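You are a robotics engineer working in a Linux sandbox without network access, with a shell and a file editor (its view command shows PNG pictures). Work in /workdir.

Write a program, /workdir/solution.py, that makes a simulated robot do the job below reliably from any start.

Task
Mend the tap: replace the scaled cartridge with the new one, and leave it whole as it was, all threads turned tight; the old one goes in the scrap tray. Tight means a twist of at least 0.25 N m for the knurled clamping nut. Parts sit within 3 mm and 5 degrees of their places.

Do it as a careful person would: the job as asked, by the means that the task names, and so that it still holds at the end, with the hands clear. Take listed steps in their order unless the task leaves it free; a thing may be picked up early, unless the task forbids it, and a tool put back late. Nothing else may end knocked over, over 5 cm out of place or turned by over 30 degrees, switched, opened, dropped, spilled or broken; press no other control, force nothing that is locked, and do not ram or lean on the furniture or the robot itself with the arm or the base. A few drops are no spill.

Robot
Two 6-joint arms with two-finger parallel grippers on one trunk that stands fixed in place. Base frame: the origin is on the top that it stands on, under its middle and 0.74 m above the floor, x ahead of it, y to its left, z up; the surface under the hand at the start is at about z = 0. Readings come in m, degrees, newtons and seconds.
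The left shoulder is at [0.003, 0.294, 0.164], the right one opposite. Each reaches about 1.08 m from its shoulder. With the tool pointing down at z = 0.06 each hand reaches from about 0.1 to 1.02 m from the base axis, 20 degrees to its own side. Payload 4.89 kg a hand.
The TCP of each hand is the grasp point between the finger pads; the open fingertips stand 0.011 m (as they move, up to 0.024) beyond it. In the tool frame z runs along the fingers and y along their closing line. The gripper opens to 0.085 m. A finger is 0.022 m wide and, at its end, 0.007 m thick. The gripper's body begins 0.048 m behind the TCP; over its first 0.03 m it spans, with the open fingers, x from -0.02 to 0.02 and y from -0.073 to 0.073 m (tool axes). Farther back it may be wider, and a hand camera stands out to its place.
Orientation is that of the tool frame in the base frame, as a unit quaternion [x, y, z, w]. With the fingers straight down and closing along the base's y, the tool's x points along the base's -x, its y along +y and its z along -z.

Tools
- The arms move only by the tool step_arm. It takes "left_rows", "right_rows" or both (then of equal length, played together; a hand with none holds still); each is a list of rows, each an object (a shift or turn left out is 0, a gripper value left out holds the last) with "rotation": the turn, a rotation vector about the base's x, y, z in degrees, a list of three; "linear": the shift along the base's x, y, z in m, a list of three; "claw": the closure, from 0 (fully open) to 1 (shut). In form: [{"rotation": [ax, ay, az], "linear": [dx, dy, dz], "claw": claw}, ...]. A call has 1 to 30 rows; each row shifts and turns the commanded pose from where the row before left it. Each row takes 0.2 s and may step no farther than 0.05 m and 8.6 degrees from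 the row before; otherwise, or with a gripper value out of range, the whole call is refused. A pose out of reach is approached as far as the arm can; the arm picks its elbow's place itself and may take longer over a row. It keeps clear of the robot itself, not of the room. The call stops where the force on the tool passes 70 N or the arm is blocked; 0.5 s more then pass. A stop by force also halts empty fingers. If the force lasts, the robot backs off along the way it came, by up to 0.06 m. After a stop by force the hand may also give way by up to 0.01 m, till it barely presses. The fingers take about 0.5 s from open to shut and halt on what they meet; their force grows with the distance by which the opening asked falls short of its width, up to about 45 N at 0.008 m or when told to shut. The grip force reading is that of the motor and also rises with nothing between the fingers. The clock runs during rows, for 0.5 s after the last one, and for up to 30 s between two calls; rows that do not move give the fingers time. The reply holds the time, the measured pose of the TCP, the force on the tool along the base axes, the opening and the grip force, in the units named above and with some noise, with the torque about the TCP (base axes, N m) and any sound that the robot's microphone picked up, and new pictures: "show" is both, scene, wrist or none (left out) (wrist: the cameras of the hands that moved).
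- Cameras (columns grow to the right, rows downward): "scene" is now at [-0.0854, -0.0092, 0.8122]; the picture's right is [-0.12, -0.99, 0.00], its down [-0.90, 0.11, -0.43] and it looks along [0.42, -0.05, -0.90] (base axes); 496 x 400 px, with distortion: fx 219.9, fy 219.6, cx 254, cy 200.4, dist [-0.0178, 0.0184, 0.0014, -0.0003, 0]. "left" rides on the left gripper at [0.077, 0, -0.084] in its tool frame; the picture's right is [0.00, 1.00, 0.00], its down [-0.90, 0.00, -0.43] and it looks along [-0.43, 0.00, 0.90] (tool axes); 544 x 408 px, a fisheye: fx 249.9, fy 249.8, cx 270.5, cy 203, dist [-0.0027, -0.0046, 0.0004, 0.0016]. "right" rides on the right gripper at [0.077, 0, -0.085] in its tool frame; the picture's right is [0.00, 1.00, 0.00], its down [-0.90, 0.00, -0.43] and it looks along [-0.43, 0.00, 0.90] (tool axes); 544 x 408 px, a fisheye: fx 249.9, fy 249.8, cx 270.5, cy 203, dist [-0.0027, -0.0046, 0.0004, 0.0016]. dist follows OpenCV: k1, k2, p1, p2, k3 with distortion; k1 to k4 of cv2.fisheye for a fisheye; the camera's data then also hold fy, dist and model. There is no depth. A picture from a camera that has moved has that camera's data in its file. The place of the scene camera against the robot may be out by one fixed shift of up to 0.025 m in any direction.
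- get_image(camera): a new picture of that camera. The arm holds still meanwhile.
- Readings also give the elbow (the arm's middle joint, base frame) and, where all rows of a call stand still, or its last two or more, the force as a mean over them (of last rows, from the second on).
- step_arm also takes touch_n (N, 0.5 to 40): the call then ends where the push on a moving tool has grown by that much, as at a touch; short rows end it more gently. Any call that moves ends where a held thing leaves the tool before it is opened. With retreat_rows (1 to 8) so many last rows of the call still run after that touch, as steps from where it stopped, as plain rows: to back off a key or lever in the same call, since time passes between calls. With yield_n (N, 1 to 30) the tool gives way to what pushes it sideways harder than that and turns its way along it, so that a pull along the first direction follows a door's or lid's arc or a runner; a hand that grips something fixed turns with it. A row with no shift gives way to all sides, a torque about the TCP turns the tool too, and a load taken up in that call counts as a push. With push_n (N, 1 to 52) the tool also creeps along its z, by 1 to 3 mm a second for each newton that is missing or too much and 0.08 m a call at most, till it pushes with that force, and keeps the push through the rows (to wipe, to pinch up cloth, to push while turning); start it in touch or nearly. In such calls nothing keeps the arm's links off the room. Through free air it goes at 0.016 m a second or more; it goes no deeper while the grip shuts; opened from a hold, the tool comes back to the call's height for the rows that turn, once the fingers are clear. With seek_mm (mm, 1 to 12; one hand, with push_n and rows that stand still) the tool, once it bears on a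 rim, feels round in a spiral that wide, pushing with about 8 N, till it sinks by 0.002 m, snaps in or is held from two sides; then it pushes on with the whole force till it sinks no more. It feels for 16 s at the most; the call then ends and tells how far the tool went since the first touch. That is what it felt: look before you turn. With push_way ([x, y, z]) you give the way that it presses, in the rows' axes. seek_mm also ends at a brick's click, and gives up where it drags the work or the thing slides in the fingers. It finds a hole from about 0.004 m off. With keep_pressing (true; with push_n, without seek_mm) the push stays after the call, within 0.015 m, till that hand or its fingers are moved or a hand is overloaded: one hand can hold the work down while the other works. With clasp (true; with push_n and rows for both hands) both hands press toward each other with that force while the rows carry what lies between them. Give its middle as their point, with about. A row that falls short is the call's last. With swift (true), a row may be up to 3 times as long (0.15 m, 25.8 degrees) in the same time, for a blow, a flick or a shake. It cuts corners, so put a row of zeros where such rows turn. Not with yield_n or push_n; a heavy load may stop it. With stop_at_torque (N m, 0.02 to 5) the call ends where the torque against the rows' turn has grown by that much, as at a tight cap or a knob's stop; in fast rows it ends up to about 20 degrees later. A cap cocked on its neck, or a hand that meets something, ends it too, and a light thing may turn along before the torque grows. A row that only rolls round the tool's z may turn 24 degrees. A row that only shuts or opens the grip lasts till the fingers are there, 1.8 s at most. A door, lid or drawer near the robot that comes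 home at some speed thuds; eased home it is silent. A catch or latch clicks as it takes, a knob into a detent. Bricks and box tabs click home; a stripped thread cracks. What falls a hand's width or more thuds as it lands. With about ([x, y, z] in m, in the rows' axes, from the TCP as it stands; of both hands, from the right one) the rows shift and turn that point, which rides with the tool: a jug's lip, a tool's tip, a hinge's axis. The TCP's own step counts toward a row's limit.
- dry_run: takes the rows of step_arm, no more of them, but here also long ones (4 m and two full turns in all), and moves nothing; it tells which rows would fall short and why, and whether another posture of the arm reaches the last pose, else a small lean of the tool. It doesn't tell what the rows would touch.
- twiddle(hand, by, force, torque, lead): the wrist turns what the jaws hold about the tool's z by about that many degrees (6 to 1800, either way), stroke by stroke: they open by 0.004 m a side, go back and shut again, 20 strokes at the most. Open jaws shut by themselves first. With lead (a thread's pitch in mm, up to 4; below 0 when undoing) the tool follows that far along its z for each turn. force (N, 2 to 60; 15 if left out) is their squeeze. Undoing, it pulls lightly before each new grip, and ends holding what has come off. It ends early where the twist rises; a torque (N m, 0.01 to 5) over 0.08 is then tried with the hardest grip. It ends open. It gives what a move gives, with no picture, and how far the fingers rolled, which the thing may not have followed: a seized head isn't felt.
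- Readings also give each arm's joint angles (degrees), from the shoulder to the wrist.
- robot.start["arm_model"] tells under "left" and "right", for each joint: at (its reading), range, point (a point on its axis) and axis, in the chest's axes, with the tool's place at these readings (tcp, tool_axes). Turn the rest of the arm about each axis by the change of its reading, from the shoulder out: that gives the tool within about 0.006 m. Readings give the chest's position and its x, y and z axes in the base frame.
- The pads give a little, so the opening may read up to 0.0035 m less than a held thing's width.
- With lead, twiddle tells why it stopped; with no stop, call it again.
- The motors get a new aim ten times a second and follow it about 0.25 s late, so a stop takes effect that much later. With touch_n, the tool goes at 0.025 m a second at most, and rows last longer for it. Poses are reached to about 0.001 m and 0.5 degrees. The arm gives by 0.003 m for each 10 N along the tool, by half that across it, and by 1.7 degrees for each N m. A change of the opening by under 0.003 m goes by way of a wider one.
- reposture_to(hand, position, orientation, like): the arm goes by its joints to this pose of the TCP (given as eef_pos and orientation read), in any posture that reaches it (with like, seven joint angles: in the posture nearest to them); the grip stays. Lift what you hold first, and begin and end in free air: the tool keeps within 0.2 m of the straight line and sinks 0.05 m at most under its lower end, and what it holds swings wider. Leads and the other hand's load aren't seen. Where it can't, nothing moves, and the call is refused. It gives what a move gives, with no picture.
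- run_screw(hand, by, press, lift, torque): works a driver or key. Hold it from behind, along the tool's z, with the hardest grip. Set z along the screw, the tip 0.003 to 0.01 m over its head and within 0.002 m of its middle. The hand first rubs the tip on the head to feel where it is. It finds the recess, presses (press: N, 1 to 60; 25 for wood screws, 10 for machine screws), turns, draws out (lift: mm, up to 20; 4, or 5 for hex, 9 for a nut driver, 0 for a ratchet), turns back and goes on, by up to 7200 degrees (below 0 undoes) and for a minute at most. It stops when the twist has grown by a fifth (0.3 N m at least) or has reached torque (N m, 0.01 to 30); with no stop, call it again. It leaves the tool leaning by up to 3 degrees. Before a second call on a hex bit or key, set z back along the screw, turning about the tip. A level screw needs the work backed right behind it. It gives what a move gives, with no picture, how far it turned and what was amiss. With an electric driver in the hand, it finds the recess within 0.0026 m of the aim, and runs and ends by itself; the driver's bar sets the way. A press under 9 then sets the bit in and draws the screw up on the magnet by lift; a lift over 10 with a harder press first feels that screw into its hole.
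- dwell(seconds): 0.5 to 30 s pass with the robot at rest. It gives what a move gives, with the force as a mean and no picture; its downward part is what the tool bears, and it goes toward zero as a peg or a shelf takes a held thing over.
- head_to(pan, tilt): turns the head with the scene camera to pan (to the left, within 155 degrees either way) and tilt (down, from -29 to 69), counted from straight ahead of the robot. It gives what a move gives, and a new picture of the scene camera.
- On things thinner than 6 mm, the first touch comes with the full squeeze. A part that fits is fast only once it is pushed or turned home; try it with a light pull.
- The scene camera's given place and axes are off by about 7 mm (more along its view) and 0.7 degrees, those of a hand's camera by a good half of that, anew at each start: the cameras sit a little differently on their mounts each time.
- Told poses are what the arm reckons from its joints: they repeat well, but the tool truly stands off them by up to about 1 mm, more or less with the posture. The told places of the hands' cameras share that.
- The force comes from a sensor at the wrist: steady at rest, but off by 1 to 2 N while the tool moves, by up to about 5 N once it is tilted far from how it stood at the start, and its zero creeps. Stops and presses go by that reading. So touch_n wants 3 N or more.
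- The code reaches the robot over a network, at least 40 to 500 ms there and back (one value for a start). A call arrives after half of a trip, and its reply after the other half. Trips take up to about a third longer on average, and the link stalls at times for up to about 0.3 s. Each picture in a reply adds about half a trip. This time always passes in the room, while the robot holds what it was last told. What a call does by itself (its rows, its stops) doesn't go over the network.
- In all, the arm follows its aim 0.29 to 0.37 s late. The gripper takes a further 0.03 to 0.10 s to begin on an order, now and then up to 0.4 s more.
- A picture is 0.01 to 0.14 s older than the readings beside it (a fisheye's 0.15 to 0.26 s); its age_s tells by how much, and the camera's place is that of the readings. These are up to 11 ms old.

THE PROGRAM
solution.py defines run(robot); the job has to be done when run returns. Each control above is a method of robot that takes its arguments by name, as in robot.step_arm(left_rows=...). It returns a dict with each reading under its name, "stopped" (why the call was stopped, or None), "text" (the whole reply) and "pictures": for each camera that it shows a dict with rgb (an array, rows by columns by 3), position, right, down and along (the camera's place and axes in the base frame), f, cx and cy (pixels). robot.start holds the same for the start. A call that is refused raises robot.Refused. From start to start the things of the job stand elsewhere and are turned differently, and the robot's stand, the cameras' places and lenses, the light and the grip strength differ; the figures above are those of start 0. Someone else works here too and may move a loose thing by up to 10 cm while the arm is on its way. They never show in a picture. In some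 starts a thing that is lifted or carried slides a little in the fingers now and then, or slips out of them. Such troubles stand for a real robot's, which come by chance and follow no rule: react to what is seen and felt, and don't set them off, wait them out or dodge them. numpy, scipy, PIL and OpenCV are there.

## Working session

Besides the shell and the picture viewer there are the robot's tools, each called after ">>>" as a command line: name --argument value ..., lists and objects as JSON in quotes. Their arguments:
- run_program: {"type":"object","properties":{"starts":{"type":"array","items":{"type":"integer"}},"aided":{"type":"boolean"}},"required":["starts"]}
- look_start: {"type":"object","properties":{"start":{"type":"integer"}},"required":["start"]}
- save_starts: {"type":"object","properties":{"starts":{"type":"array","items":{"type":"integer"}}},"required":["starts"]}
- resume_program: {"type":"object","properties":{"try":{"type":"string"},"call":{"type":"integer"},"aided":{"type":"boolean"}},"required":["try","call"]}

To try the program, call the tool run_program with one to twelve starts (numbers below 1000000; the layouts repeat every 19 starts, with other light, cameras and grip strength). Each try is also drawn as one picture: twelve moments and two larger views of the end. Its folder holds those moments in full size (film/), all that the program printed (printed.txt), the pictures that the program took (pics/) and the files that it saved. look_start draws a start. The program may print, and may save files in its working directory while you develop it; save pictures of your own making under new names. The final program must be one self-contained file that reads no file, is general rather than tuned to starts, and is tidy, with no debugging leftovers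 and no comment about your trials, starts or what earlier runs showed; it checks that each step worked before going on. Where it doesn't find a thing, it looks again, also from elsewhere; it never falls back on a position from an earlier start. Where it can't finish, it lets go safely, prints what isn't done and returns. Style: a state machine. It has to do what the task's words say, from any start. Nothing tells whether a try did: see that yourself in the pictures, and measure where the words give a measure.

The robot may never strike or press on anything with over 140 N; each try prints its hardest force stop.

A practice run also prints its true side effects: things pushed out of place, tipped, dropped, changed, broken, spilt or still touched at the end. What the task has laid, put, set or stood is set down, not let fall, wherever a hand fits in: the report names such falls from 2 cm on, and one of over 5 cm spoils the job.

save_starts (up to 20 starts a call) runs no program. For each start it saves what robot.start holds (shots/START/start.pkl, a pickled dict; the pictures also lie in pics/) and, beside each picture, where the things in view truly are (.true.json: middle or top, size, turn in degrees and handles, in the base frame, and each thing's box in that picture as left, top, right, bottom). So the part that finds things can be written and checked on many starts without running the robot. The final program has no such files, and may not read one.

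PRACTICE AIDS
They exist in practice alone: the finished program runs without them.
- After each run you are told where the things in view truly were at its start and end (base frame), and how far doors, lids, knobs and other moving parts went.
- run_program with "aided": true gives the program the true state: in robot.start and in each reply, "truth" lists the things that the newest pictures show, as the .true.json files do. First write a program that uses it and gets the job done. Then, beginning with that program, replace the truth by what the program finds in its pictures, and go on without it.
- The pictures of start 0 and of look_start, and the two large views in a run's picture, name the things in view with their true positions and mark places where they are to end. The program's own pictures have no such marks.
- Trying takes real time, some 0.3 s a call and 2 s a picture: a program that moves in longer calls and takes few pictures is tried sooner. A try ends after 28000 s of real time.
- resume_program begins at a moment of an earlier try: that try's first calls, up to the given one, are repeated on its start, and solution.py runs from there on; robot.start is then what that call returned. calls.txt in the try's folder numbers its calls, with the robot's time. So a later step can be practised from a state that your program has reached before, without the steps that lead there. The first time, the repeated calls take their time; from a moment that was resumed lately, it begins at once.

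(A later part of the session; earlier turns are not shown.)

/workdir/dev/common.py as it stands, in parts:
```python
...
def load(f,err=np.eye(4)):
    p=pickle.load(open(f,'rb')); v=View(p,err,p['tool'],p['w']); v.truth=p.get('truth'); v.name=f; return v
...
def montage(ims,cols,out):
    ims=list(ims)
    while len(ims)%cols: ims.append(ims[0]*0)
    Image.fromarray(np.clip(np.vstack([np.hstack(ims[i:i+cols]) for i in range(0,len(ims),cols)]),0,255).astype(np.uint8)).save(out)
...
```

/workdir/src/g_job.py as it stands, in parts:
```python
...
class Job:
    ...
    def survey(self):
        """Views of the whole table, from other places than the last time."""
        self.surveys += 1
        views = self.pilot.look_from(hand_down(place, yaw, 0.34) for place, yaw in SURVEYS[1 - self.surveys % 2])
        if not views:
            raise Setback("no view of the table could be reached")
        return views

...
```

```bash
cd /workdir && cat src/c2_find.py src/c3_kit.py src/d_hand.py
```

```text
# ---------------------------------------------------------------- the tap and the camera's mount

LEVER_SEAT = 0.1105
DOT_HEIGHT = LEVER_SEAT + DOTS[0, 2]
DOT_SPACING = length(DOTS[1] - DOTS[0])
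MOUNT_PLAY = np.array([0.004, 0.004, 0.008, 0.5, 0.5, 0.5])


def find_dots(view, place, reach):
    """The pixels of the blue and the red dot on the lever's hub near this place, or None."""
    cell = 0.0005
    grid = level_grid(place - reach, place + reach, cell, DOT_HEIGHT)
    rgb = sample(view.rgb, view.project(grid))
    warmth = (rgb[..., 0] - rgb[..., 2]) / (rgb.sum(axis=-1) + 60)
    redness = (rgb[..., 0] - rgb[..., 1]) / (rgb.sum(axis=-1) + 60)
    rim = np.radians(np.arange(0, 360, 30))

    def spots(shade):
        shade = ndimage.gaussian_filter(shade, 1.5)
        around = [ndimage.shift(shade, 10 * np.array([np.cos(a), np.sin(a)]), order=0, mode="nearest") for a in rim]
        strength = (shade - np.max(around, axis=0)) * view.sees(grid)
        peaks = np.argwhere((strength == ndimage.maximum_filter(strength, 11)) & (strength > 0.025))
        return [(strength[tuple(peak)], peak) for peak in peaks]

    def middle(shade, peak):
        cells = np.moveaxis(np.indices(shade.shape), 0, -1)
        for _ in range(3):
            apart = length(cells - peak)
            floor, top = np.median(shade[abs(apart - 10) < 1]), np.median(shade[apart < 3])
            weight = np.clip((shade - floor) / (top - floor + 1e-9), 0.3, 0.8) - 0.3
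            peak = np.array(ndimage.center_of_mass((weight + 1e-9) * (apart < 9)))
        return grid[0, 0] + np.append(peak * cell, 0)

    reds = spots(redness)
    pairs = [(blue_strength * red_strength, blue, red) for blue_strength, blue in spots(-warmth)
             for red_strength, red in reds if abs(length(blue - red) * cell - DOT_SPACING) < 0.003]
    if not pairs:
        return None
    _, blue, red = max(pairs, key=lambda pair: pair[0])
    return view.project(np.array([middle(rgb[..., 2] - rgb[..., 0], blue), middle(rgb[..., 0] - rgb[..., 1], red)]))


def fit_tap(views, dots, place):
    """The tap's pose and the error of the camera's mount: roughly by the dots, then by the edges."""
    def tap_and_mount(values):
        return upright(place + 0.01 * values[:2], 10 * values[2], 0.0005 * values[3]), shift_and_turn(values[4:10] * MOUNT_PLAY)

    def dot_misses(values):
        tap, mount = tap_and_mount(values)
        misses = [view.project(carry_points(view.seeming(mount) @ tap @ shift(z=LEVER_SEAT), DOTS)) - pixels
                  for view, pixels in zip(views, dots)]
        return np.append(np.ravel(misses) / 0.3, values[3:])

    rough = min((least_squares(dot_misses, np.eye(10)[2] * yaw / 10, loss="soft_l1", f_scale=3) for yaw in (0, 120, 240)),
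                key=lambda result: result.cost).x

    def sights(change):
        tap, mount = tap_and_mount(rough + change)
        return [(view, shape, view.seeming(mount) @ tap @ shift(z=z))
                for view in views for shape, z in ((LEVER_SHAPE, LEVER_SEAT), (BOARD_SHAPE, 0))]

    return tap_and_mount(rough + adjust(sights, 10))


# ---------------------------------------------------------------- the parts: how they lie and how they are held

Grip = namedtuple("Grip", "tool point width cost")


def grip(point, width, depth, pitch=0.0, facing=np.eye(4), cost=0.0):
    """The fingers shut on this point of a part, with their tips that deep beyond it."""
    tool = shift(*point) @ facing @ turn(Y * pitch) @ FINGERS_DOWN @ shift(z=depth - fingertip(width))
    return Grip(tool, np.array(point), width, cost + 0.003 / depth)


def slanted_grips(points, width, facings=(np.eye(4),), most=180):
    return [grip(point, width, depth, pitch, facing)
            for point, depth, pitch, facing in product(points, (0.005, 0.011), range(-most, most + 1, 15), facings)]


class Where(Enum):
    ON_TAP = "is still to come off the tap"
    LOOSE = "is not in its place"
    LOST = "could not be found"
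    DONE = "is in its place"


class Part:
    """A part of the tap: what it is like, and what is known of it now.

    work_grips hold it for the work at the tap, other grips for standing it up. rests are the attitudes
    in which it may be let go on the table, each with its cost; from those below PASSING_REST it ends upright.
    """

    PASSING_REST = 6
    tint, period, flips = "grey", 15, (0, 180)
    rests = [(0, np.eye(4)), (1, turn(Y * 15)), (1, turn(Y * -15)), (6, turn(Y * 90)), (6, turn(Y * -90)), (14, turn(Y * 180))]
    attitudes = [turn(Z * yaw) @ turn(Y * tilt) for tilt in (20, 40, 65, 90, 115, 140, 160)
                 for yaw in np.linspace(0, 360, int(25 * np.sin(np.radians(tilt))), endpoint=False)]

    def __init__(self, name, where=Where.ON_TAP, tint=None):
        self.name, self.where, self.tint = name, where, tint or self.tint
        self.pose = self.last_place = None
        self.setbacks = self.searches = 0
        self.ready = self.set_down = self.fast = False

    def fit_for_work(self, pose, held):
        return lean(pose) < 0.1 and any(held is work_grip for work_grip in self.work_grips)

    def lowest(self, pose):
        return carry_points(pose, self.shape.points)[:, 2].min()

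    def resting(self, attitude, place, z=0.0):
        """The pose in this attitude with the thick of the part over the place and its lowest point at z."""
        thick = carry_points(attitude, 0.016 * Z)
        return shift(place[0] - thick[0], place[1] - thick[1], z - self.lowest(attitude)) @ attitude

    def alike(self, pose):
        """The poses that are the same as this one to the fingers."""
        if 1 < lean(pose) < 179:
            pose = shift(*pose[:3, 3]) @ turn(Z * bearing(pose[:3, 2])) @ turn(Y * lean(pose))
            return [pose @ turn(Z * spin) for spin in range(0, 360, 15)]
        return [pose @ turn(Z * spin) for spin in range(0, 360, self.period)]


class Lever(Part):
    shape, bulk, seat, period, flips = LEVER_SHAPE, LEVER_BULK, LEVER_SEAT, 360, (0,)
    handle = [(0.037, 0, 0.028), (0.06, 0, 0.031)]
    work_grips = [grip(handle[0], 0.0195, 0.022), grip(handle[0], 0.0195, 0.022, facing=turn(Z * 180), cost=1)]
    grips = (slanted_grips([(0.039, 0, 0.024), (0.039, 0, 0.028), (0.06, 0, 0.027)], 0.0195, (np.eye(4), turn(Z * 180)))
             + slanted_grips(handle, 0.008, [turn(Y * -8) @ turn(X * 90) @ turn(Z * spin) for spin in (0, 180)]))
    rests = [(0, np.eye(4)), (1, turn(X * 20)), (1, turn(X * -20)), (2, turn(X * 35)), (2, turn(X * -35)),
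             (1.5, turn(Y * -25)), (3, turn(Y * -40)), (5, turn(Y * -50)),
             (14, turn(X * 90)), (14, turn(X * -90)), (14, turn(Y * 6) @ turn(X * 180))]
    attitudes = [turn(Z * yaw) @ turn(Y * pitch) @ turn(X * roll) for yaw, pitch, roll
                 in product(range(0, 360, 10), (-14, 0, 14), (0, 30, -30, 90, -90, 150, -150, 180))]

    def alike(self, pose):
        return [pose]


class Cover(Part):
    shape, bulk, seat = COVER_SHAPE, COVER_BULK, 0.0802
    work_grips = [grip((0, 0, 0.0135), 0.0563, 0.0115)]
    grips = slanted_grips([(0, 0, 0.007), (0, 0, 0.014)], 0.0563)


class Nut(Part):
    shape, bulk, seat, tint = NUT_SHAPE, NUT_BULK, 0.082, "brass"
    work_grips = [grip((0, 0, 0.0135), 0.049, 0.0115)]
    grips = slanted_grips([(0, 0, 0.0035), (0, 0, 0.0085), (0, 0, 0.0135)], 0.049)


class Cartridge(Part):
    shape, bulk, seat, period, flips = CARTRIDGE_SHAPE, CARTRIDGE_BULK, 0.058, 180, (0,)
    work_grips = [grip((0, 0, 0.063), 0.0101, 0.0115, facing=turn(Z * spin)) for spin in (0, 90)]
    grips = [grip((0, 0, 0.063), 0.0115, 0.011 - abs(pitch) / 8000, pitch) for pitch in range(-60, 61, 15)]
    rests = [(0, np.eye(4)), (1, turn(Y * 15)), (1, turn(Y * -15)), (14, turn(Y * 90)), (14, turn(Y * -90))]


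# ---------------------------------------------------------------- the arm

FULL_OPENING = 0.085
FULL_SQUEEZE = 0.009
STIFFNESS = 3300
WRIST_BACK = 0.242
WRIST_LINK = 0.1
WRIST_RADIUS = 0.05


class Hand:
    """One arm: its last readings, the pose that it was last told, and its moves."""

    def __init__(self, robot, side):
        self.robot, self.side = robot, side
        model = robot.start["arm_model"][side]
        self.foot = np.array(model["point"][0][:2])
        across = np.array(model["axis"][1]) * np.sign(model["axis"][1][1])
        self.side_step = np.subtract(model["tcp"], model["point"][0]) @ across
        self.mount_error = np.eye(4)
        self.least_opening = None
        self.read(robot.start)
        self.aim = self.pose.copy()

    def read(self, reply):
        self.pose = shift(*reply[self.side + "_eef_pos"])
        self.pose[:3, :3] = Rotation.from_quat(reply[self.side + "_orientation"]).as_matrix()
        self.force = np.array(reply[self.side + "_contact_force"])
        self.moment = np.array(reply[self.side + "_moment"])
        self.opening = reply[self.side + "_gripper_width"]
        self.stopped = reply["stopped"]
        self.text = reply["text"]

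    @property
    def place(self):
        return self.pose[:2, 3]

    @property
    def height(self):
        return self.pose[2, 3]

    def heading(self, place):
        """The way that the arm points when the wrist is over this place."""
        reach = np.asarray(place[:2]) - self.foot
        return bearing(reach) - np.degrees(np.arcsin(np.clip(self.side_step / length(reach), -1, 1)))

    def wrist(self, tool):
        """For a tool pose: the middles of the wrist's housings, and the angle of its last joint."""
        middle = tool[:3, 3] - WRIST_BACK * tool[:3, 2]
        across = turn(Z * self.heading(middle))[:3, 1]
        link = unit(np.cross(tool[:3, 2], across))
        inner = middle - WRIST_LINK * link
        housings = [middle, middle + 0.02 * link, inner, inner - self.side_step / 2 * across, inner - self.side_step * across]
        return np.array(housings), bearing(-link @ tool[:3, :2])

    def may_reach(self, tool):
        """A quick guess, which spares dry runs."""
        housings, roll = self.wrist(tool)
        twisted = abs(unit(housings[2] - housings[4]) @ tool[:3, 2]) > 0.88
        return abs(roll) < 168 and not twisted and 0.24 < length(housings[0, :2] - self.foot) < 0.86

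    def can_follow(self, poses):
        some = poses[::-1][::len(poses) // 30 + 1][::-1]
        try:
            return "fall short" not in self.robot.dry_run(**self.rows(some))["text"]
        except self.robot.Refused:
            return False

    def look(self):
        """A picture, after a rest that lets the arm and the camera catch up."""
        self.play([self.aim])
        picture = self.robot.get_image(camera=self.side)["pictures"][self.side]
        return View(picture, self.mount_error, self.pose, self.opening)

    def rows(self, poses, openings=None):
        rows, before = [], self.aim
        for index, pose in enumerate(poses):
            rows.append({"linear": (pose[:3, 3] - before[:3, 3]).tolist(),
                         "rotation": turn_between(before, pose).tolist()})
            if openings is not None:
                rows[-1]["claw"] = float(np.clip(1 - openings[index] / FULL_OPENING, 0, 1))
            before = pose
        return {self.side + "_rows": rows}

    def play(self, poses, openings=None, **options):
        """Step through the poses. Tells whether a stop ended that early."""
        for first in range(0, len(poses), 30):
            batch = poses[first:first + 30]
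            widths = None if openings is None else openings[first:first + 30]
            self.read(self.robot.step_arm(**self.rows(batch, widths), **options))
            fell_short = "as far as the arm can" in self.text
            if self.stopped and "row's line" in self.stopped:
                way = unit(batch[-1][:3, 3] - self.aim[:3, 3])
                self.aim = shift(*way * np.dot(way, self.pose[:3, 3] - self.aim[:3, 3])) @ self.aim
            else:
                self.aim = (self.pose if self.stopped or fell_short else batch[-1]).copy()
            if self.least_opening is not None and (
                    self.opening < self.least_opening or "left the tool" in (self.stopped or "")):
                self.least_opening = None
                raise Dropped("the part left the fingers")
            if fell_short:
                raise Setback("a pose was out of reach")
            if self.stopped:
                return True
        return False

    def line(self, start, goal, step, turn_step):
        """Poses from start to goal, turning the way round that the wrist's range allows."""
        yaws, swings = [], []
        for pose in (start, goal):
            housings, roll = self.wrist(pose)
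            near = self.heading(housings[0]) + roll
            yaw, swing = split_turn(pose @ FINGERS_DOWN)
            yaws.append(near + wrap(yaw - near))
            swings.append(swing)
        angle = abs(yaws[1] - yaws[0]) + length(swings[1] - swings[0])
        count = int(np.ceil(max(length(goal[:3, 3] - start[:3, 3]) / step, angle / turn_step, 1e-3)))
        return [shift(*(1 - s) * start[:3, 3] + s * goal[:3, 3])
                @ turn((1 - s) * swings[0] + s * swings[1])
                @ turn(Z * ((1 - s) * yaws[0] + s * yaws[1])) @ FINGERS_DOWN
                for s in np.arange(1, count + 1) / count]

    def path(self, goals, step, turn_step):
        """Poses along straight lines through the goals, with a short rest at each corner."""
        legs = [self.line(start, goal, step, turn_step) + [goal] for start, goal in zip([self.aim, *goals], goals)]
        return sum(legs, [])[:-1]

    def move(self, *goals, step=0.035, opening=None):
        """Go through free air."""
        empty = self.least_opening is None
        poses = self.path(goals, step, 18.0 if empty else 8.0)
        openings = None if opening is None else [opening] * len(poses)
        if self.play(poses, openings, **({"swift": True} if empty else {})):
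            raise Setback("the arm was stopped on its way")

    def settle(self, goal, within=0.0004):
        """Work off what the arm's own error leaves between it and the goal."""
        for _ in range(3):
            error, twist = goal[:3, 3] - self.pose[:3, 3], turn_between(self.pose, goal)
            if length(error[:2]) < within and length(twist) < 0.5:
                break
            aim = turn(0.6 * twist) @ self.aim
            aim[:3, 3] = self.aim[:3, 3] + 0.6 * error
            self.play([aim])

    def nudge(self, x=0.0, y=0.0, z=0.0, rest=2):
        """A small shift, then a rest that gives a steady force reading."""
        self.play([shift(x, y, z) @ self.aim] * (1 + rest))

    def feel(self, travel, force=4.0, step=0.003):
        """Shift slowly by the travel, or until something is touched. Tells whether it was."""
        count = max(1, int(np.ceil(length(travel) / step)))
        return self.play([shift(*travel * (k + 1) / count) @ self.aim for k in range(count)], touch_n=force)

    def bear(self, force):
        """Press down with about this force on what is touched; below 0, pull."""
        self.nudge(z=self.height - force / STIFFNESS - self.aim[2, 3])

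    def seek(self):
        """Feel round for the opening on whose rim the load bears."""
        self.play([self.aim] * 3, push_n=8, seek_mm=3)
        self.aim = self.pose.copy()

    def twist(self, angle, rise=0.0, step=22.5, **options):
        """Turn about the vertical, anticlockwise as seen from above, while rising."""
        count = max(1, int(np.ceil(abs(angle) / step)))
        return self.play([shift(z=rise * s) @ self.aim @ turn(-Z * angle * s)
                          for s in np.arange(1, count + 1) / count], **options)

    def close_on(self, width, squeeze=FULL_SQUEEZE):
        """Shut gently on a thing of this width. Tells whether such a thing is now held."""
        openings = list(np.linspace(self.opening, width, 4)[1:]) + [max(0.0, width - squeeze)] * 2
        self.play([self.aim] * len(openings), openings)
        return abs(self.opening - width) < 0.0035

    def open_to(self, opening):
        self.least_opening = None
        self.play([self.aim] * 2, [min(opening, self.opening + 0.003), opening])
```

```bash
cd /workdir && cat src/e_room.py src/f_pilot.py
```

```text
# ---------------------------------------------------------------- the table and what stands on it

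LEAFLET_HEIGHT = 0.27
LEAFLET_SLOPE = 0.3


def largest_patch(mask):
    labels, count = ndimage.label(mask)
    return labels == 1 + np.argmax(np.bincount(labels.ravel(), minlength=2)[1:])


class Room:
    """Maps of the table from above, and the poses of the tap, the tray and the parts."""

    LOW, HIGH, CELL = np.array([-0.2, -0.85]), np.array([0.9, 0.55]), 0.005

    def __init__(self, parts):
        self.parts = parts
        self.tap = self.tray = None
        self.bare = np.zeros(self.grid(0).shape[:2], bool)
        self.open_table = np.zeros(self.bare.shape)

    def grid(self, z):
        return level_grid(self.LOW, self.HIGH, self.CELL, z)

    def depth_in(self, mask):
        return ndimage.distance_transform_edt(mask) * self.CELL

    def read_map(self, values, points):
        cells = np.moveaxis((points[..., :2] - self.LOW) / self.CELL, -1, 0)
        return ndimage.map_coordinates(values, cells, order=1, mode="nearest")

    def things(self, without):
        things = [(TAP_BULK, self.tap), (TRAY_BULK, self.tray)]
        things += [(part.bulk, part.pose) for part in self.parts if part is not without]
        return [(bulk, pose) for bulk, pose in things if pose is not None]

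    def screens(self, without, margin=0.0):
        return [(pose, np.stack([bulk[:, 0:6:2] - margin, bulk[:, 1:6:2] + margin], axis=1))
                for bulk, pose in self.things(without)]

    def screen(self, views, without, margin=0.0):
        """Have the views leave out what is hidden by the things that are known."""
        for view in views:
            view.screens = self.screens(without, margin)

    def chart(self, views):
        """Map how far each place is from the table's edge and from big things, such as the leaflet."""
        grid = self.grid(0)
        low = from_above(views, [view.foreign for view in views], grid).min(axis=0).filled(1) < 0.5
        if self.tray is not None:
            low |= distance_to(TRAY_BULK, self.tray, grid) < 0.015
        low = largest_patch(ndimage.binary_opening(low))
        big = self.depth_in(self.depth_in(~low) < 0.04) <= 0.04
        self.open_table = self.depth_in(~big) - self.depth_in(big)

    def note_bare(self, views):
        foreign = from_above(views, [view.foreign for view in views], self.grid(0.005)).min(axis=0)
        self.bare = np.where(np.ma.getmaskarray(foreign), self.bare, foreign.data < 0.8)

    def find_tray(self, views):
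        """Lay the tray's outline over what is red. Tells whether it fits anywhere."""
        grid = self.grid(TRAY_RIM)
        for view in views:
            view.screens = []
        red = from_above(views, [view.tints["red"] for view in views], grid).mean(axis=0)
        votes = np.float32((2 * red - 1).filled(0))
        near = level_grid((-0.12, -0.12), (0.12, 0.12), self.CELL, 0.002)
        best, pose = 0.0, None
        for yaw in range(0, 180, 6):
            apart = distance_to(TRAY_BULK[:1], turn(Z * yaw), near)
            inside, around = (cv2.filter2D(votes, -1, np.float32(mask / mask.sum()))
                              for mask in (apart < 0, (apart > 0.005) & (apart < 0.025)))
            match = np.maximum(inside, 0) * np.maximum(-around, 0)
            if match.max() > best:
                best, pose = match.max(), upright(grid.reshape(-1, 3)[match.argmax()], yaw)
        if best > 0.25:
            self.tray = pose
        return best > 0.25

    def in_tray(self, part):
        local = carry_points(inverse(self.tray) @ part.pose, part.shape.points)
        return np.all(np.abs(local[:, :2]) < TRAY_BULK[0, [1, 3]]) and local[:, 2].min() < TRAY_FLOOR + 0.005

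    def blots(self, views, part, z=0.02):
        """Places where the views agree on a thing of the part's colour that is not known yet, the clearest first."""
        grid = self.grid(z)
        self.screen(views, part, 0.005)
        foreign = from_above(views, [blur(view.foreign, 1.5) for view in views], grid).min(axis=0)
        tint = from_above(views, [view.tints[part.tint] for view in views], grid).mean(axis=0)
        strength = blur(np.sqrt((foreign * tint).filled(0)) * (self.open_table > 0), 0.011 / self.CELL)
        peaks = (strength == ndimage.maximum_filter(strength, 9)) & (strength > 0.2)
        return list(grid[peaks][np.argsort(-strength[peaks])][:, :2])

    def clearance(self, points, without):
        """How far each point is from everything but the table. Big things may lean back as the leaflet does."""
        aside = np.maximum(*(self.read_map(self.open_table, points - slope * points[..., 2:] * X)
                             for slope in (0, LEAFLET_SLOPE)))
        gaps = [distance_to(bulk, pose, points) for bulk, pose in self.things(without)]
        return np.min(gaps + [np.maximum(aside, points[..., 2] - LEAFLET_HEIGHT)], axis=0)

    def misfit(self, part, pose):
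        """By how much the part would float, or sink into something, in this pose."""
        points = carry_points(pose, part.shape.points[::3])
        gaps = [distance_to(bulk, where, points).min() for bulk, where in self.things(part)]
        return abs(min(gaps + [points[:, 2].min()]))

    def top_of_tap(self, without):
        return max(pose[2, 3] + bulk[:, 5].max() for bulk, pose in self.things(without)
                   if length(pose[:2, 3] - self.tap[:2, 3]) < 0.03)

    def free_spots(self, part, space, foot):
        """Bare places near the tap with that much space round them, or with as much as there is."""
        grid = self.grid(0.003)
        spaces = np.min([self.clearance(grid, part), self.clearance(self.grid(0.05), part),
                         self.depth_in(ndimage.binary_closing(self.bare)), length(grid[..., :2] - foot) - 0.22], axis=0)
        merit = np.where(spaces > 0.04, np.minimum(spaces, space) - 0.1 * length(grid - self.tap[:3, 3]), -1)
        spots = []
        while merit.max() > -1 and len(spots) < 6:
            spots.append(grid.reshape(-1, 3)[merit.argmax()] * (1, 1, 0))
            merit[length(grid - spots[-1]) < 0.06] = -1
        return spots

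    def tray_spots(self):
        return [carry_points(self.tray, (along, 0, TRAY_FLOOR)) for along in (0, 0.035, -0.035)]

    def recognise(self, views, part, place, on_tap=False):
        """The part's pose near the place, however it lies, or None."""
        self.screen(views, part)
        level = [turn(Z * yaw) @ turn(X * flip) for flip in part.flips for yaw in range(0, part.period - 5, 10)]
        if on_tap:
            seeds = [part.resting(attitude, place, 0.09) for attitude in level + part.attitudes]
            found = fits(views, part.shape, seeds, disc(0.021, np.arange(-0.033, 0.04, 0.006)), ANY_WAY, 16)
        else:
            floors = [0.0] + [bulk[0, 5] for bulk, pose in ((TAP_BULK, self.tap), (TRAY_BULK, self.tray))
                              if distance_to(bulk[:1], pose, np.append(place, 0)) < 0.015]
            seeds = [part.resting(attitude, place, floor) for attitude in level for floor in floors]
            found = fits(views, part.shape, seeds, disc(0.03), ON_THE_LEVEL)
            seeds = [part.resting(attitude, place) for attitude in part.attitudes]
            found += [one for one in fits(views, part.shape, seeds, disc(0.03, floors), ANY_WAY) if 10 < lean(one[1]) < 170
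                      or lean(one[1]) > 90 and len(part.flips) == 1]

        def merit(one):
            askew = 1 < lean(one[1]) < 179
            return one[0] - 0.04 * askew - 15 * max(0.0, self.misfit(part, one[1]) - 0.003)

        best = max(found, key=merit)
        return best[1] if merit(best) > 0.23 else None


# ---------------------------------------------------------------- moving about the table

FINGER_PLAY = 0.016
HOVER = 0.05


@lru_cache(maxsize=None)
def hand_points(opening):
    """Points all over the gripper and its camera, in the tool frame."""
    steps = np.array(list(product(np.linspace(0, 1, 5), repeat=3)))
    steps = steps[(np.abs(steps - 0.5) == 0.5).any(axis=1)]
    camera = np.array([(0.038, -0.016, -0.13), (0.104, 0.016, -0.08)])
    return np.concatenate([low + steps * (high - low) for low, high in (*hand_boxes(opening), camera)])


def hand_lowest(tool, width):
    """The height of the hand's lowest point as it opens from or shuts on this width."""
    return tool[2, 3] + min((hand_points(opening) @ tool[2, :3]).min() for opening in (width, width + FINGER_PLAY))


class Pilot:
    """Takes the hand, and the part that it holds, about the room without touching anything."""

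    def __init__(self, hand, room):
        self.hand, self.room = hand, room
        self.load = self.grip = self.held = None

    def gap(self, tool, opening, without=None):
        """How far the hand and the wrist would be from the things in the room."""
        housings = self.hand.wrist(tool)[0]
        points = carry_points(tool, hand_points(round(opening, 3)))
        return min(self.room.clearance(points, without).min(),
                   min(self.room.clearance(housings, without).min(), housings[:, 2].min()) - WRIST_RADIUS)

    def way_gap(self, tool, opening):
        """Like gap, but for a hand on its way: its load and the table count too."""
        gaps = [self.gap(tool, opening, self.load), hand_lowest(tool, round(opening, 3))]
        if self.load:
            points = carry_points(tool @ self.held, self.load.shape.points[::7])
            gaps += [self.room.clearance(points, self.load).min(), points[:, 2].min()]
        return min(gaps)

    def route(self, goal, opening, then=()):
        """Corners of the lowest clear way to the goal, from where the arm can go on to then; or None."""
        hand = self.hand
        middle = hand_down((0.33, -0.12), hand.heading((0.33, -0.12)), 0.0)
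        for detour, z in product(([], [middle]), (0.0, 0.07, 0.11, 0.15, 0.19, 0.24, 0.3, 0.38)):
            corners = [at_height(pose, max(z, pose[2, 3])) for pose in (hand.aim, *detour, goal)]
            across = [pose for leg in zip(corners, corners[1:]) for pose in hand.line(*leg, 0.015, 10)]
            down = hand.line(corners[-1], goal, 0.02, 10)
            if (all(self.way_gap(pose, max(opening, hand.opening)) > 0.012 for pose in across)
                    and all(self.way_gap(pose, opening) > 0.001 for pose in down)):
                corners = [pose for before, pose in zip([hand.aim] + corners, corners + [goal])
                           if not np.allclose(before, pose)] or [goal]
                if hand.can_follow(hand.path(corners + list(then), 0.05, 25)):
                    return corners
        return None

    def travel(self, goal, opening=FULL_OPENING, then=()):
        """Go to the goal if there is a way. Tells whether there was."""
        corners = self.route(goal, self.grip.width if self.load else opening, then)
        if corners and self.load:
            self.hand.move(*corners, step=0.025)
        elif corners:
            self.hand.move(*corners, opening=opening)
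        return bool(corners)

    def look_from(self, poses):
        return [self.hand.look() for pose in poses if self.hand.may_reach(pose) and self.travel(pose)]

    def look_around(self, place, z, part, twist=0.0):
        """Views of a place from three sides, as near and as slanting as the room allows."""
        hand, target, views = self.hand, np.append(place, z), []
        sides = np.array([-120, 0, 120]) * (1 if hand.wrist(hand.aim)[1] < 0 else -1)
        for side in sides + twist:
            for (back, rise), aside in product(((0.05, 0.09), (0.0, 0.1), (0.07, 0.17), (-0.03, 0.17), (0.08, 0.3)),
                                               (0, 30, -30)):
                yaw = hand.heading(place) + side + aside
                pose = hand_down(place, yaw, z + rise) @ shift(x=back)
                eye = carry_points(pose, CAMERA_PLACE)
                blocked = any(hidden(*carry_points(inverse(where), [eye, target]), boxes)
                              for where, boxes in self.room.screens(part)) and z < 0.05
                if not blocked and self.way_gap(pose, FULL_OPENING) > 0.015 and (seen := self.look_from([pose])):
                    views += seen
                    break
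        return views

    def can_hold(self, tool, width, part, margin):
        """Whether the hand fits round the part there, and on its way in or out."""
        back = tool @ shift(z=-HOVER)
        return (self.hand.may_reach(tool) and self.hand.may_reach(back)
                and all(self.gap(pose, opening, part) > margin for pose, opening
                        in ((tool, width + FINGER_PLAY), (tool, width), (back, width + FINGER_PLAY))))

    def rests(self, part, tool, width):
        """The rests, with their costs, that a hand at this pose in the part's frame can leave it in."""
        rests = []
        for cost, attitude in part.rests:
            laid = part.resting(attitude, (0, 0)) @ tool
            if slant(laid) < 86 and hand_lowest(laid, width) > 0.0005:
                rests.append((cost + (slant(laid) / 45) ** 2, cost >= part.PASSING_REST, attitude))
        return sorted(rests, key=lambda rest: rest[0])

    def holds(self, part):
        """Ways to take the part, as its pose and a grip: work grips first, then those that best stand it up."""
        poses, roll, ways = part.alike(part.pose), self.hand.wrist(self.hand.aim)[1], []
        for held in part.work_grips + part.grips:
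            local = carry_points(inverse(held.tool), part.shape.points)[:, None]
            low, high = np.moveaxis(hand_boxes(held.width + 0.005), 1, 0)
            rests = self.rests(part, held.tool, held.width)
            if not rests or np.all((local > low) & (local < high), axis=2).any():
                continue
            for pose in poses:
                tool = pose @ held.tool
                if slant(tool) < 76 and hand_lowest(tool, held.width) > 0.001:
                    cost = held.cost + rests[0][0] + (slant(tool) / 45) ** 2 + abs(self.hand.wrist(tool)[1] - roll) / 1000
                    ways.append((cost - 10 * part.fit_for_work(pose, held), pose, held))
        ways = [(cost + more, margin, pose, held) for cost, pose, held in ways
                for more, margin in ((0, 0.012), (0.7, 0.005), (2, 0.0008))]
        for _, margin, pose, held in sorted(ways, key=lambda way: way[0]):
            if self.can_hold(pose @ held.tool, held.width, part, margin):
                yield pose, held

    def placings(self, spots=None):
        """Poses in which the load can be let go, the best first."""
        part, hand, tool = self.load, self.hand, inverse(self.held)
        roll = hand.wrist(hand.aim)[1]
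        for cost, passing, attitude in self.rests(part, tool, self.grip.width):
            for spot in spots or self.room.free_spots(part, 0.16 if cost > 0.5 else 0.09, hand.foot):
                poses = [part.resting(turn(Z * yaw) @ attitude, spot, spot[2]) for yaw in range(0, 360, 15)]
                for pose in sorted(poses, key=lambda pose: abs(hand.wrist(pose @ tool)[1] - 0.7 * roll)):
                    opposite = shift(*spot) @ turn(Z * 180) @ shift(*-spot) @ pose @ tool
                    beside = self.room.clearance(carry_points(pose, part.shape.points[::7]) + 0.02 * Z, part).min()
                    if (beside > (0.008 if spots else 0.035) and self.can_hold(pose @ tool, self.grip.width, part, 0.008)
                            and (not passing or any(self.can_hold(opposite @ turn(Z * half), self.grip.width, part, 0.015)
                                                    for half in (0, 180)))):
                        yield pose

    def take_up(self, part, pose, held):
        """Note how the part sits in the fingers, which have centred it and squared it between them."""
        off = inverse(self.hand.pose) @ pose @ held.tool
        self.load, self.grip = part, held
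        self.held = shift(off[0, 3], 0, off[2, 3]) @ turn(Y * turn_between(np.eye(4), off)[1]) @ inverse(held.tool)
        self.hand.least_opening = min(held.width, self.hand.opening) - 0.004

    def let_go(self):
        """Open the fingers and draw them back."""
        self.load = None
        self.hand.open_to(self.grip.width + FINGER_PLAY)
        self.hand.move(self.hand.aim @ shift(z=-HOVER - slant(self.hand.aim) / 2500), step=0.012)

    def check_hold(self):
        """See how the load sits in the fingers now. Tells whether it has done no more than slide down."""
        view, shape = self.hand.look(), self.load.shape
        self.room.screen([view], self.load)
        tool, before = self.hand.pose, self.hand.pose @ self.held
        slides = np.outer(np.arange(-0.016, 0.0081, 0.001), Z)
        score, slid = fits([view], shape, [before], slides, (0, 0, 0.004, 0, 0, 0))[0]
        pivot = shift(*carry_points(before, self.grip.point))
        seeds = [pivot @ turn(tool[:3, 1] * angle) @ inverse(pivot) @ before for angle in range(-60, 61, 6)]
        shifts = disc(0.014, cell=0.002)[:, :2] @ tool[:3, ::2].T
        other_score, swung = fits([view], shape, seeds, shifts, (0.003, 0, 0.003, 0, 8, 0), 4, tool[:3, :3])[0]
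        moved = length(turn_between(slid, swung)) > 6 or length(swung[:3, 3] - slid[:3, 3]) > 0.005
        askew = moved and other_score > max(0.28, score + 0.1)
        if askew or abs(slid[2, 3] - before[2, 3]) > 0.0015 and score > 0.2:
            self.held = inverse(tool) @ (swung if askew else slid)
        return not askew
```

```bash
cd /workdir && cat src/g_job.py; cat dev/t11.py
```

```text
# ---------------------------------------------------------------- the job

THREAD_PITCH = 0.0015
THREAD_LENGTH = 0.005
STROKE_END = 145
TIGHT = 0.5
MOST_SETBACKS = 10
MOST_STATES = 300
SURVEYS = [[((0.33, -0.38), 0), ((0.28, -0.15), 0), ((0.28, 0.12), 0), ((0.26, -0.02), 150), ((0.32, -0.27), 150)],
           [((0.5, -0.42), 100), ((0.45, -0.15), -60), ((0.38, 0.25), 60), ((0.22, 0.12), 140), ((0.24, -0.18), 90)]]


class Job:
    """The state machine. Each state is a method that does one step and gives the next state."""

    def __init__(self, robot):
        self.hand, self.idle_hand = Hand(robot, "right"), Hand(robot, "left")
        self.lever, self.cover, self.nut = Lever("lever"), Cover("cover"), Nut("clamping nut")
        self.old, self.new = Cartridge("scaled cartridge"), Cartridge("new cartridge", Where.LOOSE, "blue")
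        self.parts = [self.old, self.new, self.nut, self.cover, self.lever]
        self.room = Room(self.parts)
        self.pilot = Pilot(self.hand, self.room)
        self.part = self.lever
        self.just_seen = None
        self.views = []
        self.surveys = 0

    def run(self):
        state = self.make_room
        for _ in range(MOST_STATES):
            try:
                state = state()
            except (Setback, self.hand.robot.Refused) as trouble:
                print(f"Setback with the {self.part.name} ({state.__name__}): {trouble}")
                self.part.setbacks += 1
                state = self.recover if self.part.setbacks < MOST_SETBACKS else None
            if state is None:
                break
        self.finish()

    # ------------------------------------------------------------ taking stock

    def make_room(self):
        idle, hand = self.idle_hand, self.hand
        idle.move(at_height(idle.aim, 0.5), hand_down((0.45, 0.5), 0, 0.58))
        hand.move(at_height(hand.aim, max(hand.height, 0.34)), opening=FULL_OPENING)
        return self.find_tap

    def survey(self):
        """Views of the whole table, from other places than the last time."""
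        self.surveys += 1
        views = self.pilot.look_from(hand_down(place, yaw, 0.34) for place, yaw in SURVEYS[1 - self.surveys % 2])
        if not views:
            raise Setback("no view of the table could be reached")
        return views

    def find_tap(self):
        """Find the lever's two dots, and measure the tap and the camera's mount by them."""
        room, hand = self.room, self.hand
        self.views += self.survey()
        room.find_tray(self.views)
        room.chart(self.views)
        for place in room.blots(self.views, self.lever, DOT_HEIGHT)[:4]:
            views = self.pilot.look_from(hand_down(place + (0, aside), 0, 0.24) for aside in (-0.07, 0.07))
            if all(find_dots(view, place, 0.05) is None for view in views):
                continue
            views += self.pilot.look_from([shift(*place + (0.03, 0), 0.21) @ turn(Y * 25) @ FINGERS_DOWN] + [
                hand_down(place, hand.heading(place) + yaw, 0.185) for yaw in (-135, -45, 45, 135)])
            dotted = [(view, dots) for view in views if (dots := find_dots(view, place, 0.05)) is not None]
            if len(dotted) < 5:
                continue
            tap, mount_error = fit_tap(*zip(*dotted), place)
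            seat = tap @ shift(z=LEVER_SEAT)
            if np.mean([likeness([view], LEVER_SHAPE, view.seeming(mount_error) @ seat) for view in views]) > 0.2:
                room.tap, hand.mount_error = tap, mount_error
                self.views += views
                return self.find_tray
        raise Setback("the tap was not found")

    def find_tray(self):
        for view in self.views:
            view.pose = view.told @ self.hand.mount_error
        if not self.room.find_tray(self.views):
            self.views += self.survey()
            raise Setback("the scrap tray was not found")
        self.room.chart(self.views)
        self.room.note_bare(self.views)
        for part in (self.old, self.nut, self.cover, self.lever):
            part.pose = self.seat(part)
        self.new.last_place = next(iter(self.room.blots(self.views, self.new)), None)
        return self.choose

    def seat(self, part):
        return self.room.tap @ shift(z=part.seat)

    def due(self):
        """The part that goes to its place next, once all that covers it is off the tap."""
        left = [part for part in self.parts if part.where is not Where.DONE and (part, part.where) != (self.old, Where.LOST)]
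        free = all(part.where is not Where.ON_TAP and not self.in_the_way(part) for part in left[1:])
        return left[0] if left and free and left[0].where is not Where.LOST else None

    def in_the_way(self, part):
        if part.where is not Where.LOOSE or part.pose is None:
            return False
        points = carry_points(inverse(self.room.tap) @ part.pose, part.shape.points)
        return np.any((length(points[:, :2]) < 0.06) & (points[:, 2] > 0.075))

    def choose(self):
        """First know where everything is, then clear the tap from the top down, then build it up."""
        astray = [part for part in self.parts if part.where is Where.LOOSE and part.pose is None]
        on_tap = [part for part in self.parts[::-1] if part.where is Where.ON_TAP]
        part = next(iter(astray + list(filter(self.in_the_way, self.parts)) + on_tap), self.due())
        if part is None:
            return self.look_over
        self.part = part
        return self.pick if part.where is Where.ON_TAP or part is self.just_seen else self.find

    def find(self):
        """Look for a loose part: where it last was, then all over the table, then on top of the tap."""
        part, room = self.part, self.room
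        part.pose = None
        for views, place, on_tap in self.leads(part):
            part.pose = room.recognise(views, part, place, on_tap) if views else None
            if part.pose is not None:
                part.last_place, self.just_seen, self.views = carry_points(part.pose, 0.016 * Z)[:2], part, views
                room.note_bare(views)
                if part is self.old and part.set_down and room.find_tray(views) and room.in_tray(part):
                    part.where = Where.DONE
                return self.choose
        part.searches += 1
        if part.searches >= 3:
            part.where = Where.LOST
        raise Setback("it was not found")

    def leads(self, part):
        """Views to seek the part in, each with the place in them and whether that is on top of the tap."""
        twist = (0, 40, -40)[part.setbacks % 3]
        if part.last_place is not None and (views := self.pilot.look_around(part.last_place, 0.025, part, twist)):
            near = [(length(place - part.last_place), place) for place in self.room.blots(views, part)]
            for apart, place in sorted(near, key=lambda one: one[0])[:3]:
                if apart < 0.2:
                    yield views if apart < 0.03 else self.pilot.look_around(place, 0.025, part, twist), place, False
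        views = self.survey()
        self.room.find_tray(views)
        for place in self.room.blots(views, part)[:4]:
            yield self.pilot.look_around(place, 0.025, part, twist), place, False
        axis = self.room.tap[:2, 3]
        yield self.pilot.look_around(axis, 0.11, part, twist), axis, True

    def look_over(self):
        """At the end, see that the scaled cartridge is still in the tray."""
        if self.old.where is not Where.DONE or self.just_seen is self.old:
            return None
        self.old.where = Where.LOOSE
        return self.choose

    # ------------------------------------------------------------ taking and setting down

    def pick(self):
        part, hand, pilot = self.part, self.hand, self.pilot
        views = self.views if self.just_seen is part else []
        self.just_seen = None
        for pose, held in islice(pilot.holds(part), 40):
            tool = pose @ held.tool
            if pilot.travel(tool @ shift(z=-HOVER), max(0.05, held.width + FINGER_PLAY), then=[tool]):
                break
        else:
            raise Setback("the hand cannot get at it")
        view = hand.look()
        self.room.screen(views + [view], part)
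        score, now = fits([view], part.shape, [pose], disc(0.021), ON_THE_LEVEL)[0]
        if part.where is Where.LOOSE:
            if score < 0.15 or length(now[:3, 3] - pose[:3, 3]) > 0.005:
                raise Setback("it is no longer where it was seen")
            if lean(pose) < 1:
                pose = refine(views + [view], part.shape, pose, (0.002, 0.002, 0, 0, 0, 0))
        hand.move(pose @ held.tool @ shift(z=-HOVER), opening=held.width + FINGER_PLAY)
        hand.feel(hand.aim[:3, 2] * HOVER, force=6.0, step=0.005)
        if length(hand.pose[:3, 3] - (pose @ held.tool)[:3, 3]) > 0.004:
            raise Setback("the fingers met something on their way in")
        if not hand.close_on(held.width):
            hand.open_to(held.width + FINGER_PLAY)
            raise Setback("the fingers did not shut on it")
        pilot.take_up(part, pose, held)
        part.ready, part.set_down = part.fit_for_work(pose, held) and part.where is Where.LOOSE, False
        return self.unscrew if part is self.nut and part.where is Where.ON_TAP else self.lift

    def lift(self):
        """Draw the part straight up, clear of the tap if it is on it."""
        part, hand = self.part, self.hand
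        pose = hand.pose @ self.pilot.held
        over_tap = length(pose[:2, 3] - self.room.tap[:2, 3]) < 0.04
        rise = max(0.005, self.room.top_of_tap(part) + 0.018 - part.lowest(pose)) if over_tap else 0.025
        if hand.feel(Z * min(rise, 0.01), force=35.0, step=0.005):
            self.pilot.let_go()
            raise Setback("it does not come up")
        part.where, part.pose = Where.LOOSE, None
        hand.move(shift(z=max(0.0, rise - 0.01)) @ hand.aim, step=0.01)
        if part is self.old:
            return self.scrap
        return self.fit if part.ready and part is self.due() else self.set_aside

    def carry(self, spots=None):
        """Take the load to just above a place where it can be let go. Gives its pose there."""
        pilot = self.pilot
        for pose in islice(pilot.placings(spots), 30):
            tool = pose @ inverse(pilot.held)
            if pilot.travel(shift(z=0.04 if spots else 0.015) @ tool, then=[tool, tool @ shift(z=-HOVER - slant(tool) / 2500)]):
                return pose
        raise Setback("there is no place to set it down")

    def set_aside(self):
        for _ in range(3):
            pose = self.carry()
            if self.pilot.check_hold():
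                break
        return self.set_down(pose)

    def scrap(self):
        """Carry the scaled cartridge to the tray, and see that the tray is still there."""
        room = self.room
        pose, tray = self.carry(room.tray_spots()), room.tray
        if not room.find_tray([self.hand.look()]) and not room.find_tray(self.survey()):
            raise Setback("the scrap tray was not found")
        if length(room.tray[:2, 3] - tray[:2, 3]) > 0.015:
            raise Setback("the scrap tray is no longer where it was seen")
        if not self.pilot.check_hold():
            raise Setback("it has turned in the fingers")
        return self.set_down(pose)

    def set_down(self, pose):
        part, hand, pilot = self.part, self.hand, self.pilot

        def above():
            return part.lowest(hand.pose @ pilot.held) - part.lowest(pose)

        if not hand.feel(-Z * (above() - 0.005), step=0.004):
            hand.feel(-Z * 0.012, step=0.0015)
        if above() > 0.009:
            self.room.bare[length(self.room.grid(0)[..., :2] - pose[:2, 3]) < 0.03] = False
            raise Setback("something is in the way where it was to stand")
        part.last_place, part.set_down = carry_points(pose, 0.016 * Z)[:2], True
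        pilot.let_go()
        return self.choose

    # ------------------------------------------------------------ the work at the tap

    def proud(self):
        """How far the load stands above its seat."""
        return (self.hand.pose @ self.pilot.held)[2, 3] - self.seat(self.part)[2, 3]

    def line_up(self, height):
        """Bring the load over its seat, that far above it."""
        hand, pilot = self.hand, self.pilot
        wanted = STROKE_END if self.part is self.nut else 0
        tools = [shift(z=height) @ pose @ inverse(pilot.held) for pose in self.part.alike(self.seat(self.part))]
        tool = min(tools, key=lambda tool: abs(hand.wrist(tool)[1] - wanted))
        if not pilot.travel(tool, then=[shift(z=-height) @ tool]):
            raise Setback("there is no way to the tap")
        hand.settle(tool)

    def lower(self):
        """Feel the load down onto its seat, or the nut onto its thread. Tells whether it got there."""
        hand = self.hand
        goal = THREAD_LENGTH if self.part is self.nut else 0.0
        for force in (4, 6, 8, None, 8, 12):
            if force is None:
                hand.seek()
            else:
                hand.feel(-Z * (self.proud() - goal + 0.006), force, step=0.004 if force == 4 else 0.002)
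            if force == 6 and self.proud() > goal + 0.002 and not self.pilot.check_hold():
                return False
            if self.proud() < goal + 0.002:
                return True
        return False

    def fit(self):
        part, hand, pilot = self.part, self.hand, self.pilot
        height = self.room.top_of_tap(part) + 0.008 - self.seat(part)[2, 3]
        self.line_up(height)
        if not pilot.check_hold():
            raise Setback("it has turned in the fingers")
        home = self.lower()
        if not home and part is self.new and self.proud() < 0.009:
            # The lugs bear on the collar, so they lie across the notches.
            hand.move(shift(z=height) @ hand.aim, step=0.01)
            pilot.held = pilot.held @ turn(Z * 90)
            self.line_up(height)
            home = self.lower()
        if not home:
            raise Setback("it does not go home")
        return self.screw_on if part is self.nut else self.press_home

    def press_home(self):
        """Push the part home. The cover and the lever snap on, which a light pull bears out."""
        part, hand = self.part, self.hand
        part.fast = part is self.new
        for force in () if part.fast else (10, 22):
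            hand.bear(force)
            hand.bear(-2)
            part.fast = "pop" not in hand.text and self.proud() < 0.002
            if part.fast:
                break
        hand.bear(6)
        hand.bear(0)
        part.where, part.pose = Where.ON_TAP, self.seat(part)
        self.pilot.let_go()
        return self.inspect

    def stroke(self, end, lift=0.0, **options):
        """Turn the nut till the wrist is at that angle, following the thread. Tells whether a stop came first."""
        angle = end - self.hand.wrist(self.hand.aim)[1]
        return self.hand.twist(angle, THREAD_PITCH * angle / 360 + lift, **options)

    def grip_anew(self, roll):
        """Let go of the nut on its thread, wind the wrist back to that angle and take hold again."""
        hand, held = self.hand, self.nut.work_grips[0]
        axis = self.room.tap[:2, 3]
        pose = upright(axis, hand.heading(axis) + roll, self.seat(self.nut)[2, 3] + THREAD_LENGTH / 2)
        self.pilot.load = None
        hand.open_to(held.width + FINGER_PLAY)
        hand.move(pose @ held.tool)
        if not hand.close_on(held.width):
            hand.open_to(held.width + FINGER_PLAY)
            raise Setback("the fingers did not shut on it")
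        self.pilot.take_up(self.nut, pose, held)

    def nut_is_free(self):
        """Try the nut with a light pull."""
        hand, height = self.hand, self.hand.height
        hand.nudge(z=height + 0.004 - hand.aim[2, 3])
        if hand.height - height > 0.0025 and hand.force[2] > -5:
            return True
        hand.nudge(z=-0.004, rest=0)
        return False

    def unscrew(self):
        for _ in range(10):
            self.stroke(STROKE_END, lift=0.0008)
            if self.nut_is_free():
                self.pilot.held = inverse(self.hand.pose) @ at_height(self.hand.pose @ self.pilot.held,
                                                                      self.seat(self.nut)[2, 3] + 2 * THREAD_LENGTH)
                return self.lift
            self.grip_anew(-STROKE_END)
        raise Setback("it does not come off its thread")

    def screw_on(self):
        """Start the nut on its thread."""
        hand = self.hand
        for force in (4, 7, 10):
            hand.bear(force)
            self.stroke(-STROKE_END, step=15, stop_at_torque=0.2)
            if not self.nut_is_free():
                self.nut.where, self.nut.pose = Where.ON_TAP, self.seat(self.nut)
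                return self.tighten
            hand.twist(STROKE_END - hand.wrist(hand.aim)[1])
            self.lower()
        raise Setback("it does not catch the thread")

    def tighten(self):
        """Run the nut down, then turn it on in small steps till the wrist feels that it is tight."""
        hand = self.hand
        for _ in range(9):
            self.grip_anew(STROKE_END)
            if not self.stroke(-STROKE_END + 15, step=15, stop_at_torque=0.2):
                continue
            for _ in range(20):
                hand.play([hand.aim @ turn(Z * 1.5)] * 3)
                if hand.moment[2] > TIGHT:
                    self.nut.fast = True
                    self.pilot.let_go()
                    return self.inspect
        raise Setback("it does not get tight")

    def inspect(self):
        """See whether the part sits where it belongs. If not, it has to come off again."""
        part, seat = self.part, self.seat(self.part)
        views = self.pilot.look_around(seat[:2, 3], 0.1, part)
        if not views:
            raise Setback("no view of the tap could be reached")
        self.room.screen(views, part)
        heights = np.outer(np.arange(0, 0.012, 0.001), Z)
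        score, pose = fits(views, part.shape, [seat], heights, (0.002, 0.002, 0.004, 1, 1, 10))[0]
        askew = part is self.lever and length(turn_between(seat, pose)) > 4.5
        fast, part.fast = part.fast, False
        if score < 0.15:
            part.where, part.pose, part.last_place = Where.LOOSE, None, None
            raise Setback("it is not on the tap")
        if length(pose[:3, 3] - seat[:3, 3]) > 0.0022 or askew:
            part.pose = at_height(seat, pose[2, 3])
            raise Setback("it does not sit right")
        if fast:
            part.where = Where.DONE
            print(f"The {part.name} {part.where.value}.")
        return self.choose

    # ------------------------------------------------------------ setbacks and the end

    def recover(self):
        """Get the hand clear and settle what is known of the part, so that the work can go on."""
        part, hand, pilot = self.part, self.hand, self.pilot
        self.just_seen, part.ready = None, False
        if self.lever.pose is None and self.lever.where is Where.ON_TAP:
            return self.find_tap if self.room.tap is None else self.find_tray
        if pilot.load and hand.least_opening is None:
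            pilot.load = None
            if part.where is Where.LOOSE:
                part.pose, part.last_place = None, None
            hand.open_to(pilot.grip.width + FINGER_PLAY)
        elif pilot.load and part.where is Where.LOOSE:
            return self.scrap if part is self.old and part.pose is None else self.lift
        elif pilot.load:
            pilot.let_go()
        if hand.height < 0.2:
            hand.move(hand.aim @ shift(z=-0.03), at_height(hand.aim @ shift(z=-0.03), 0.21), step=0.015)
        return self.choose

    def finish(self):
        """Put down what is still held, take the hand away and tell what is not done."""
        hand = self.hand
        for step in (lambda: hand.least_opening and hand.feel(-Z * hand.height),
                     lambda: self.pilot.load and self.pilot.let_go(),
                     lambda: hand.move(at_height(hand.aim, max(hand.height, 0.36)))):
            try:
                step()
            except (Setback, hand.robot.Refused) as trouble:
                print(f"While clearing the hand: {trouble}")
        left = [f"the {part.name} {part.where.value}" for part in self.parts if part.where is not Where.DONE]
        print("Not done: " + "; ".join(left) + "." if left else "The tap is mended.")


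def run(robot):
    Job(robot).run()
from common import *
ims=[]
for d in sorted(glob.glob('/workdir/runs/015_*')):
    vs=[load(f) for f in sorted(glob.glob(d+'/*survey.pkl'))]; L=Lever('l'); N=Cartridge('n',Where.LOOSE,'blue'); R=Room([L,N]); t0=time.time()
    ok=R.find_tray(vs); R.chart(vs); R.note_bare(vs)
    tr=lambda n:np.array([thing(v.truth,n) for v in vs if thing(v.truth,n)][0]['centre'][:2])
    print(d[-7:],ok,(R.tray[:2,3]-tr('tray')),[round(length(p-tr('cover')),3) for p in R.blots(vs,L,DOT_HEIGHT)[:5]],[round(length(p-tr('new')),3) for p in R.blots(vs,N)[:5]],round(time.time()-t0,1))
    ims.append(np.dstack([(R.open_table>0)*160,R.bare*160,R.bare*0])[::-1,::-1])
montage(ims,4,'/workdir/v1.png')
```

```bash
cd /workdir && ls runs | tail -30 && ls runs/015_start0 | head -80 && cat > dev/t12.py <<'E'
from common import *
ims=[]
for d in sorted(glob.glob('/workdir/runs/015_*'))[:2]:
    vs=[load(f) for f in sorted(glob.glob(d+'/*survey.pkl'))]
    ims+=[cv2.resize(v.rgb,None,fx=.7,fy=.7) for v in vs]
    ims+=[cv2.resize(np.dstack([v.foreign*255]*3),None,fx=.7,fy=.7) for v in vs]
montage(ims,5,'/workdir/v1.png')
E
cd dev && python3 t12.py
```

```text
012_start0
013_start11
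013_start17
013_start2
013_start5
014_start1
014_start11
014_start12
014_start13
014_start16
014_start17
014_start3
014_start4
014_start5
014_start6
014_start7
014_start8
015_start1
015_start10
015_start12
015_start13
015_start16
015_start17
015_start2
015_start3
015_start5
015_start7
015_start8
015_start9
016_start3ls: cannot access 'runs/015_start0': No such file or directory
```

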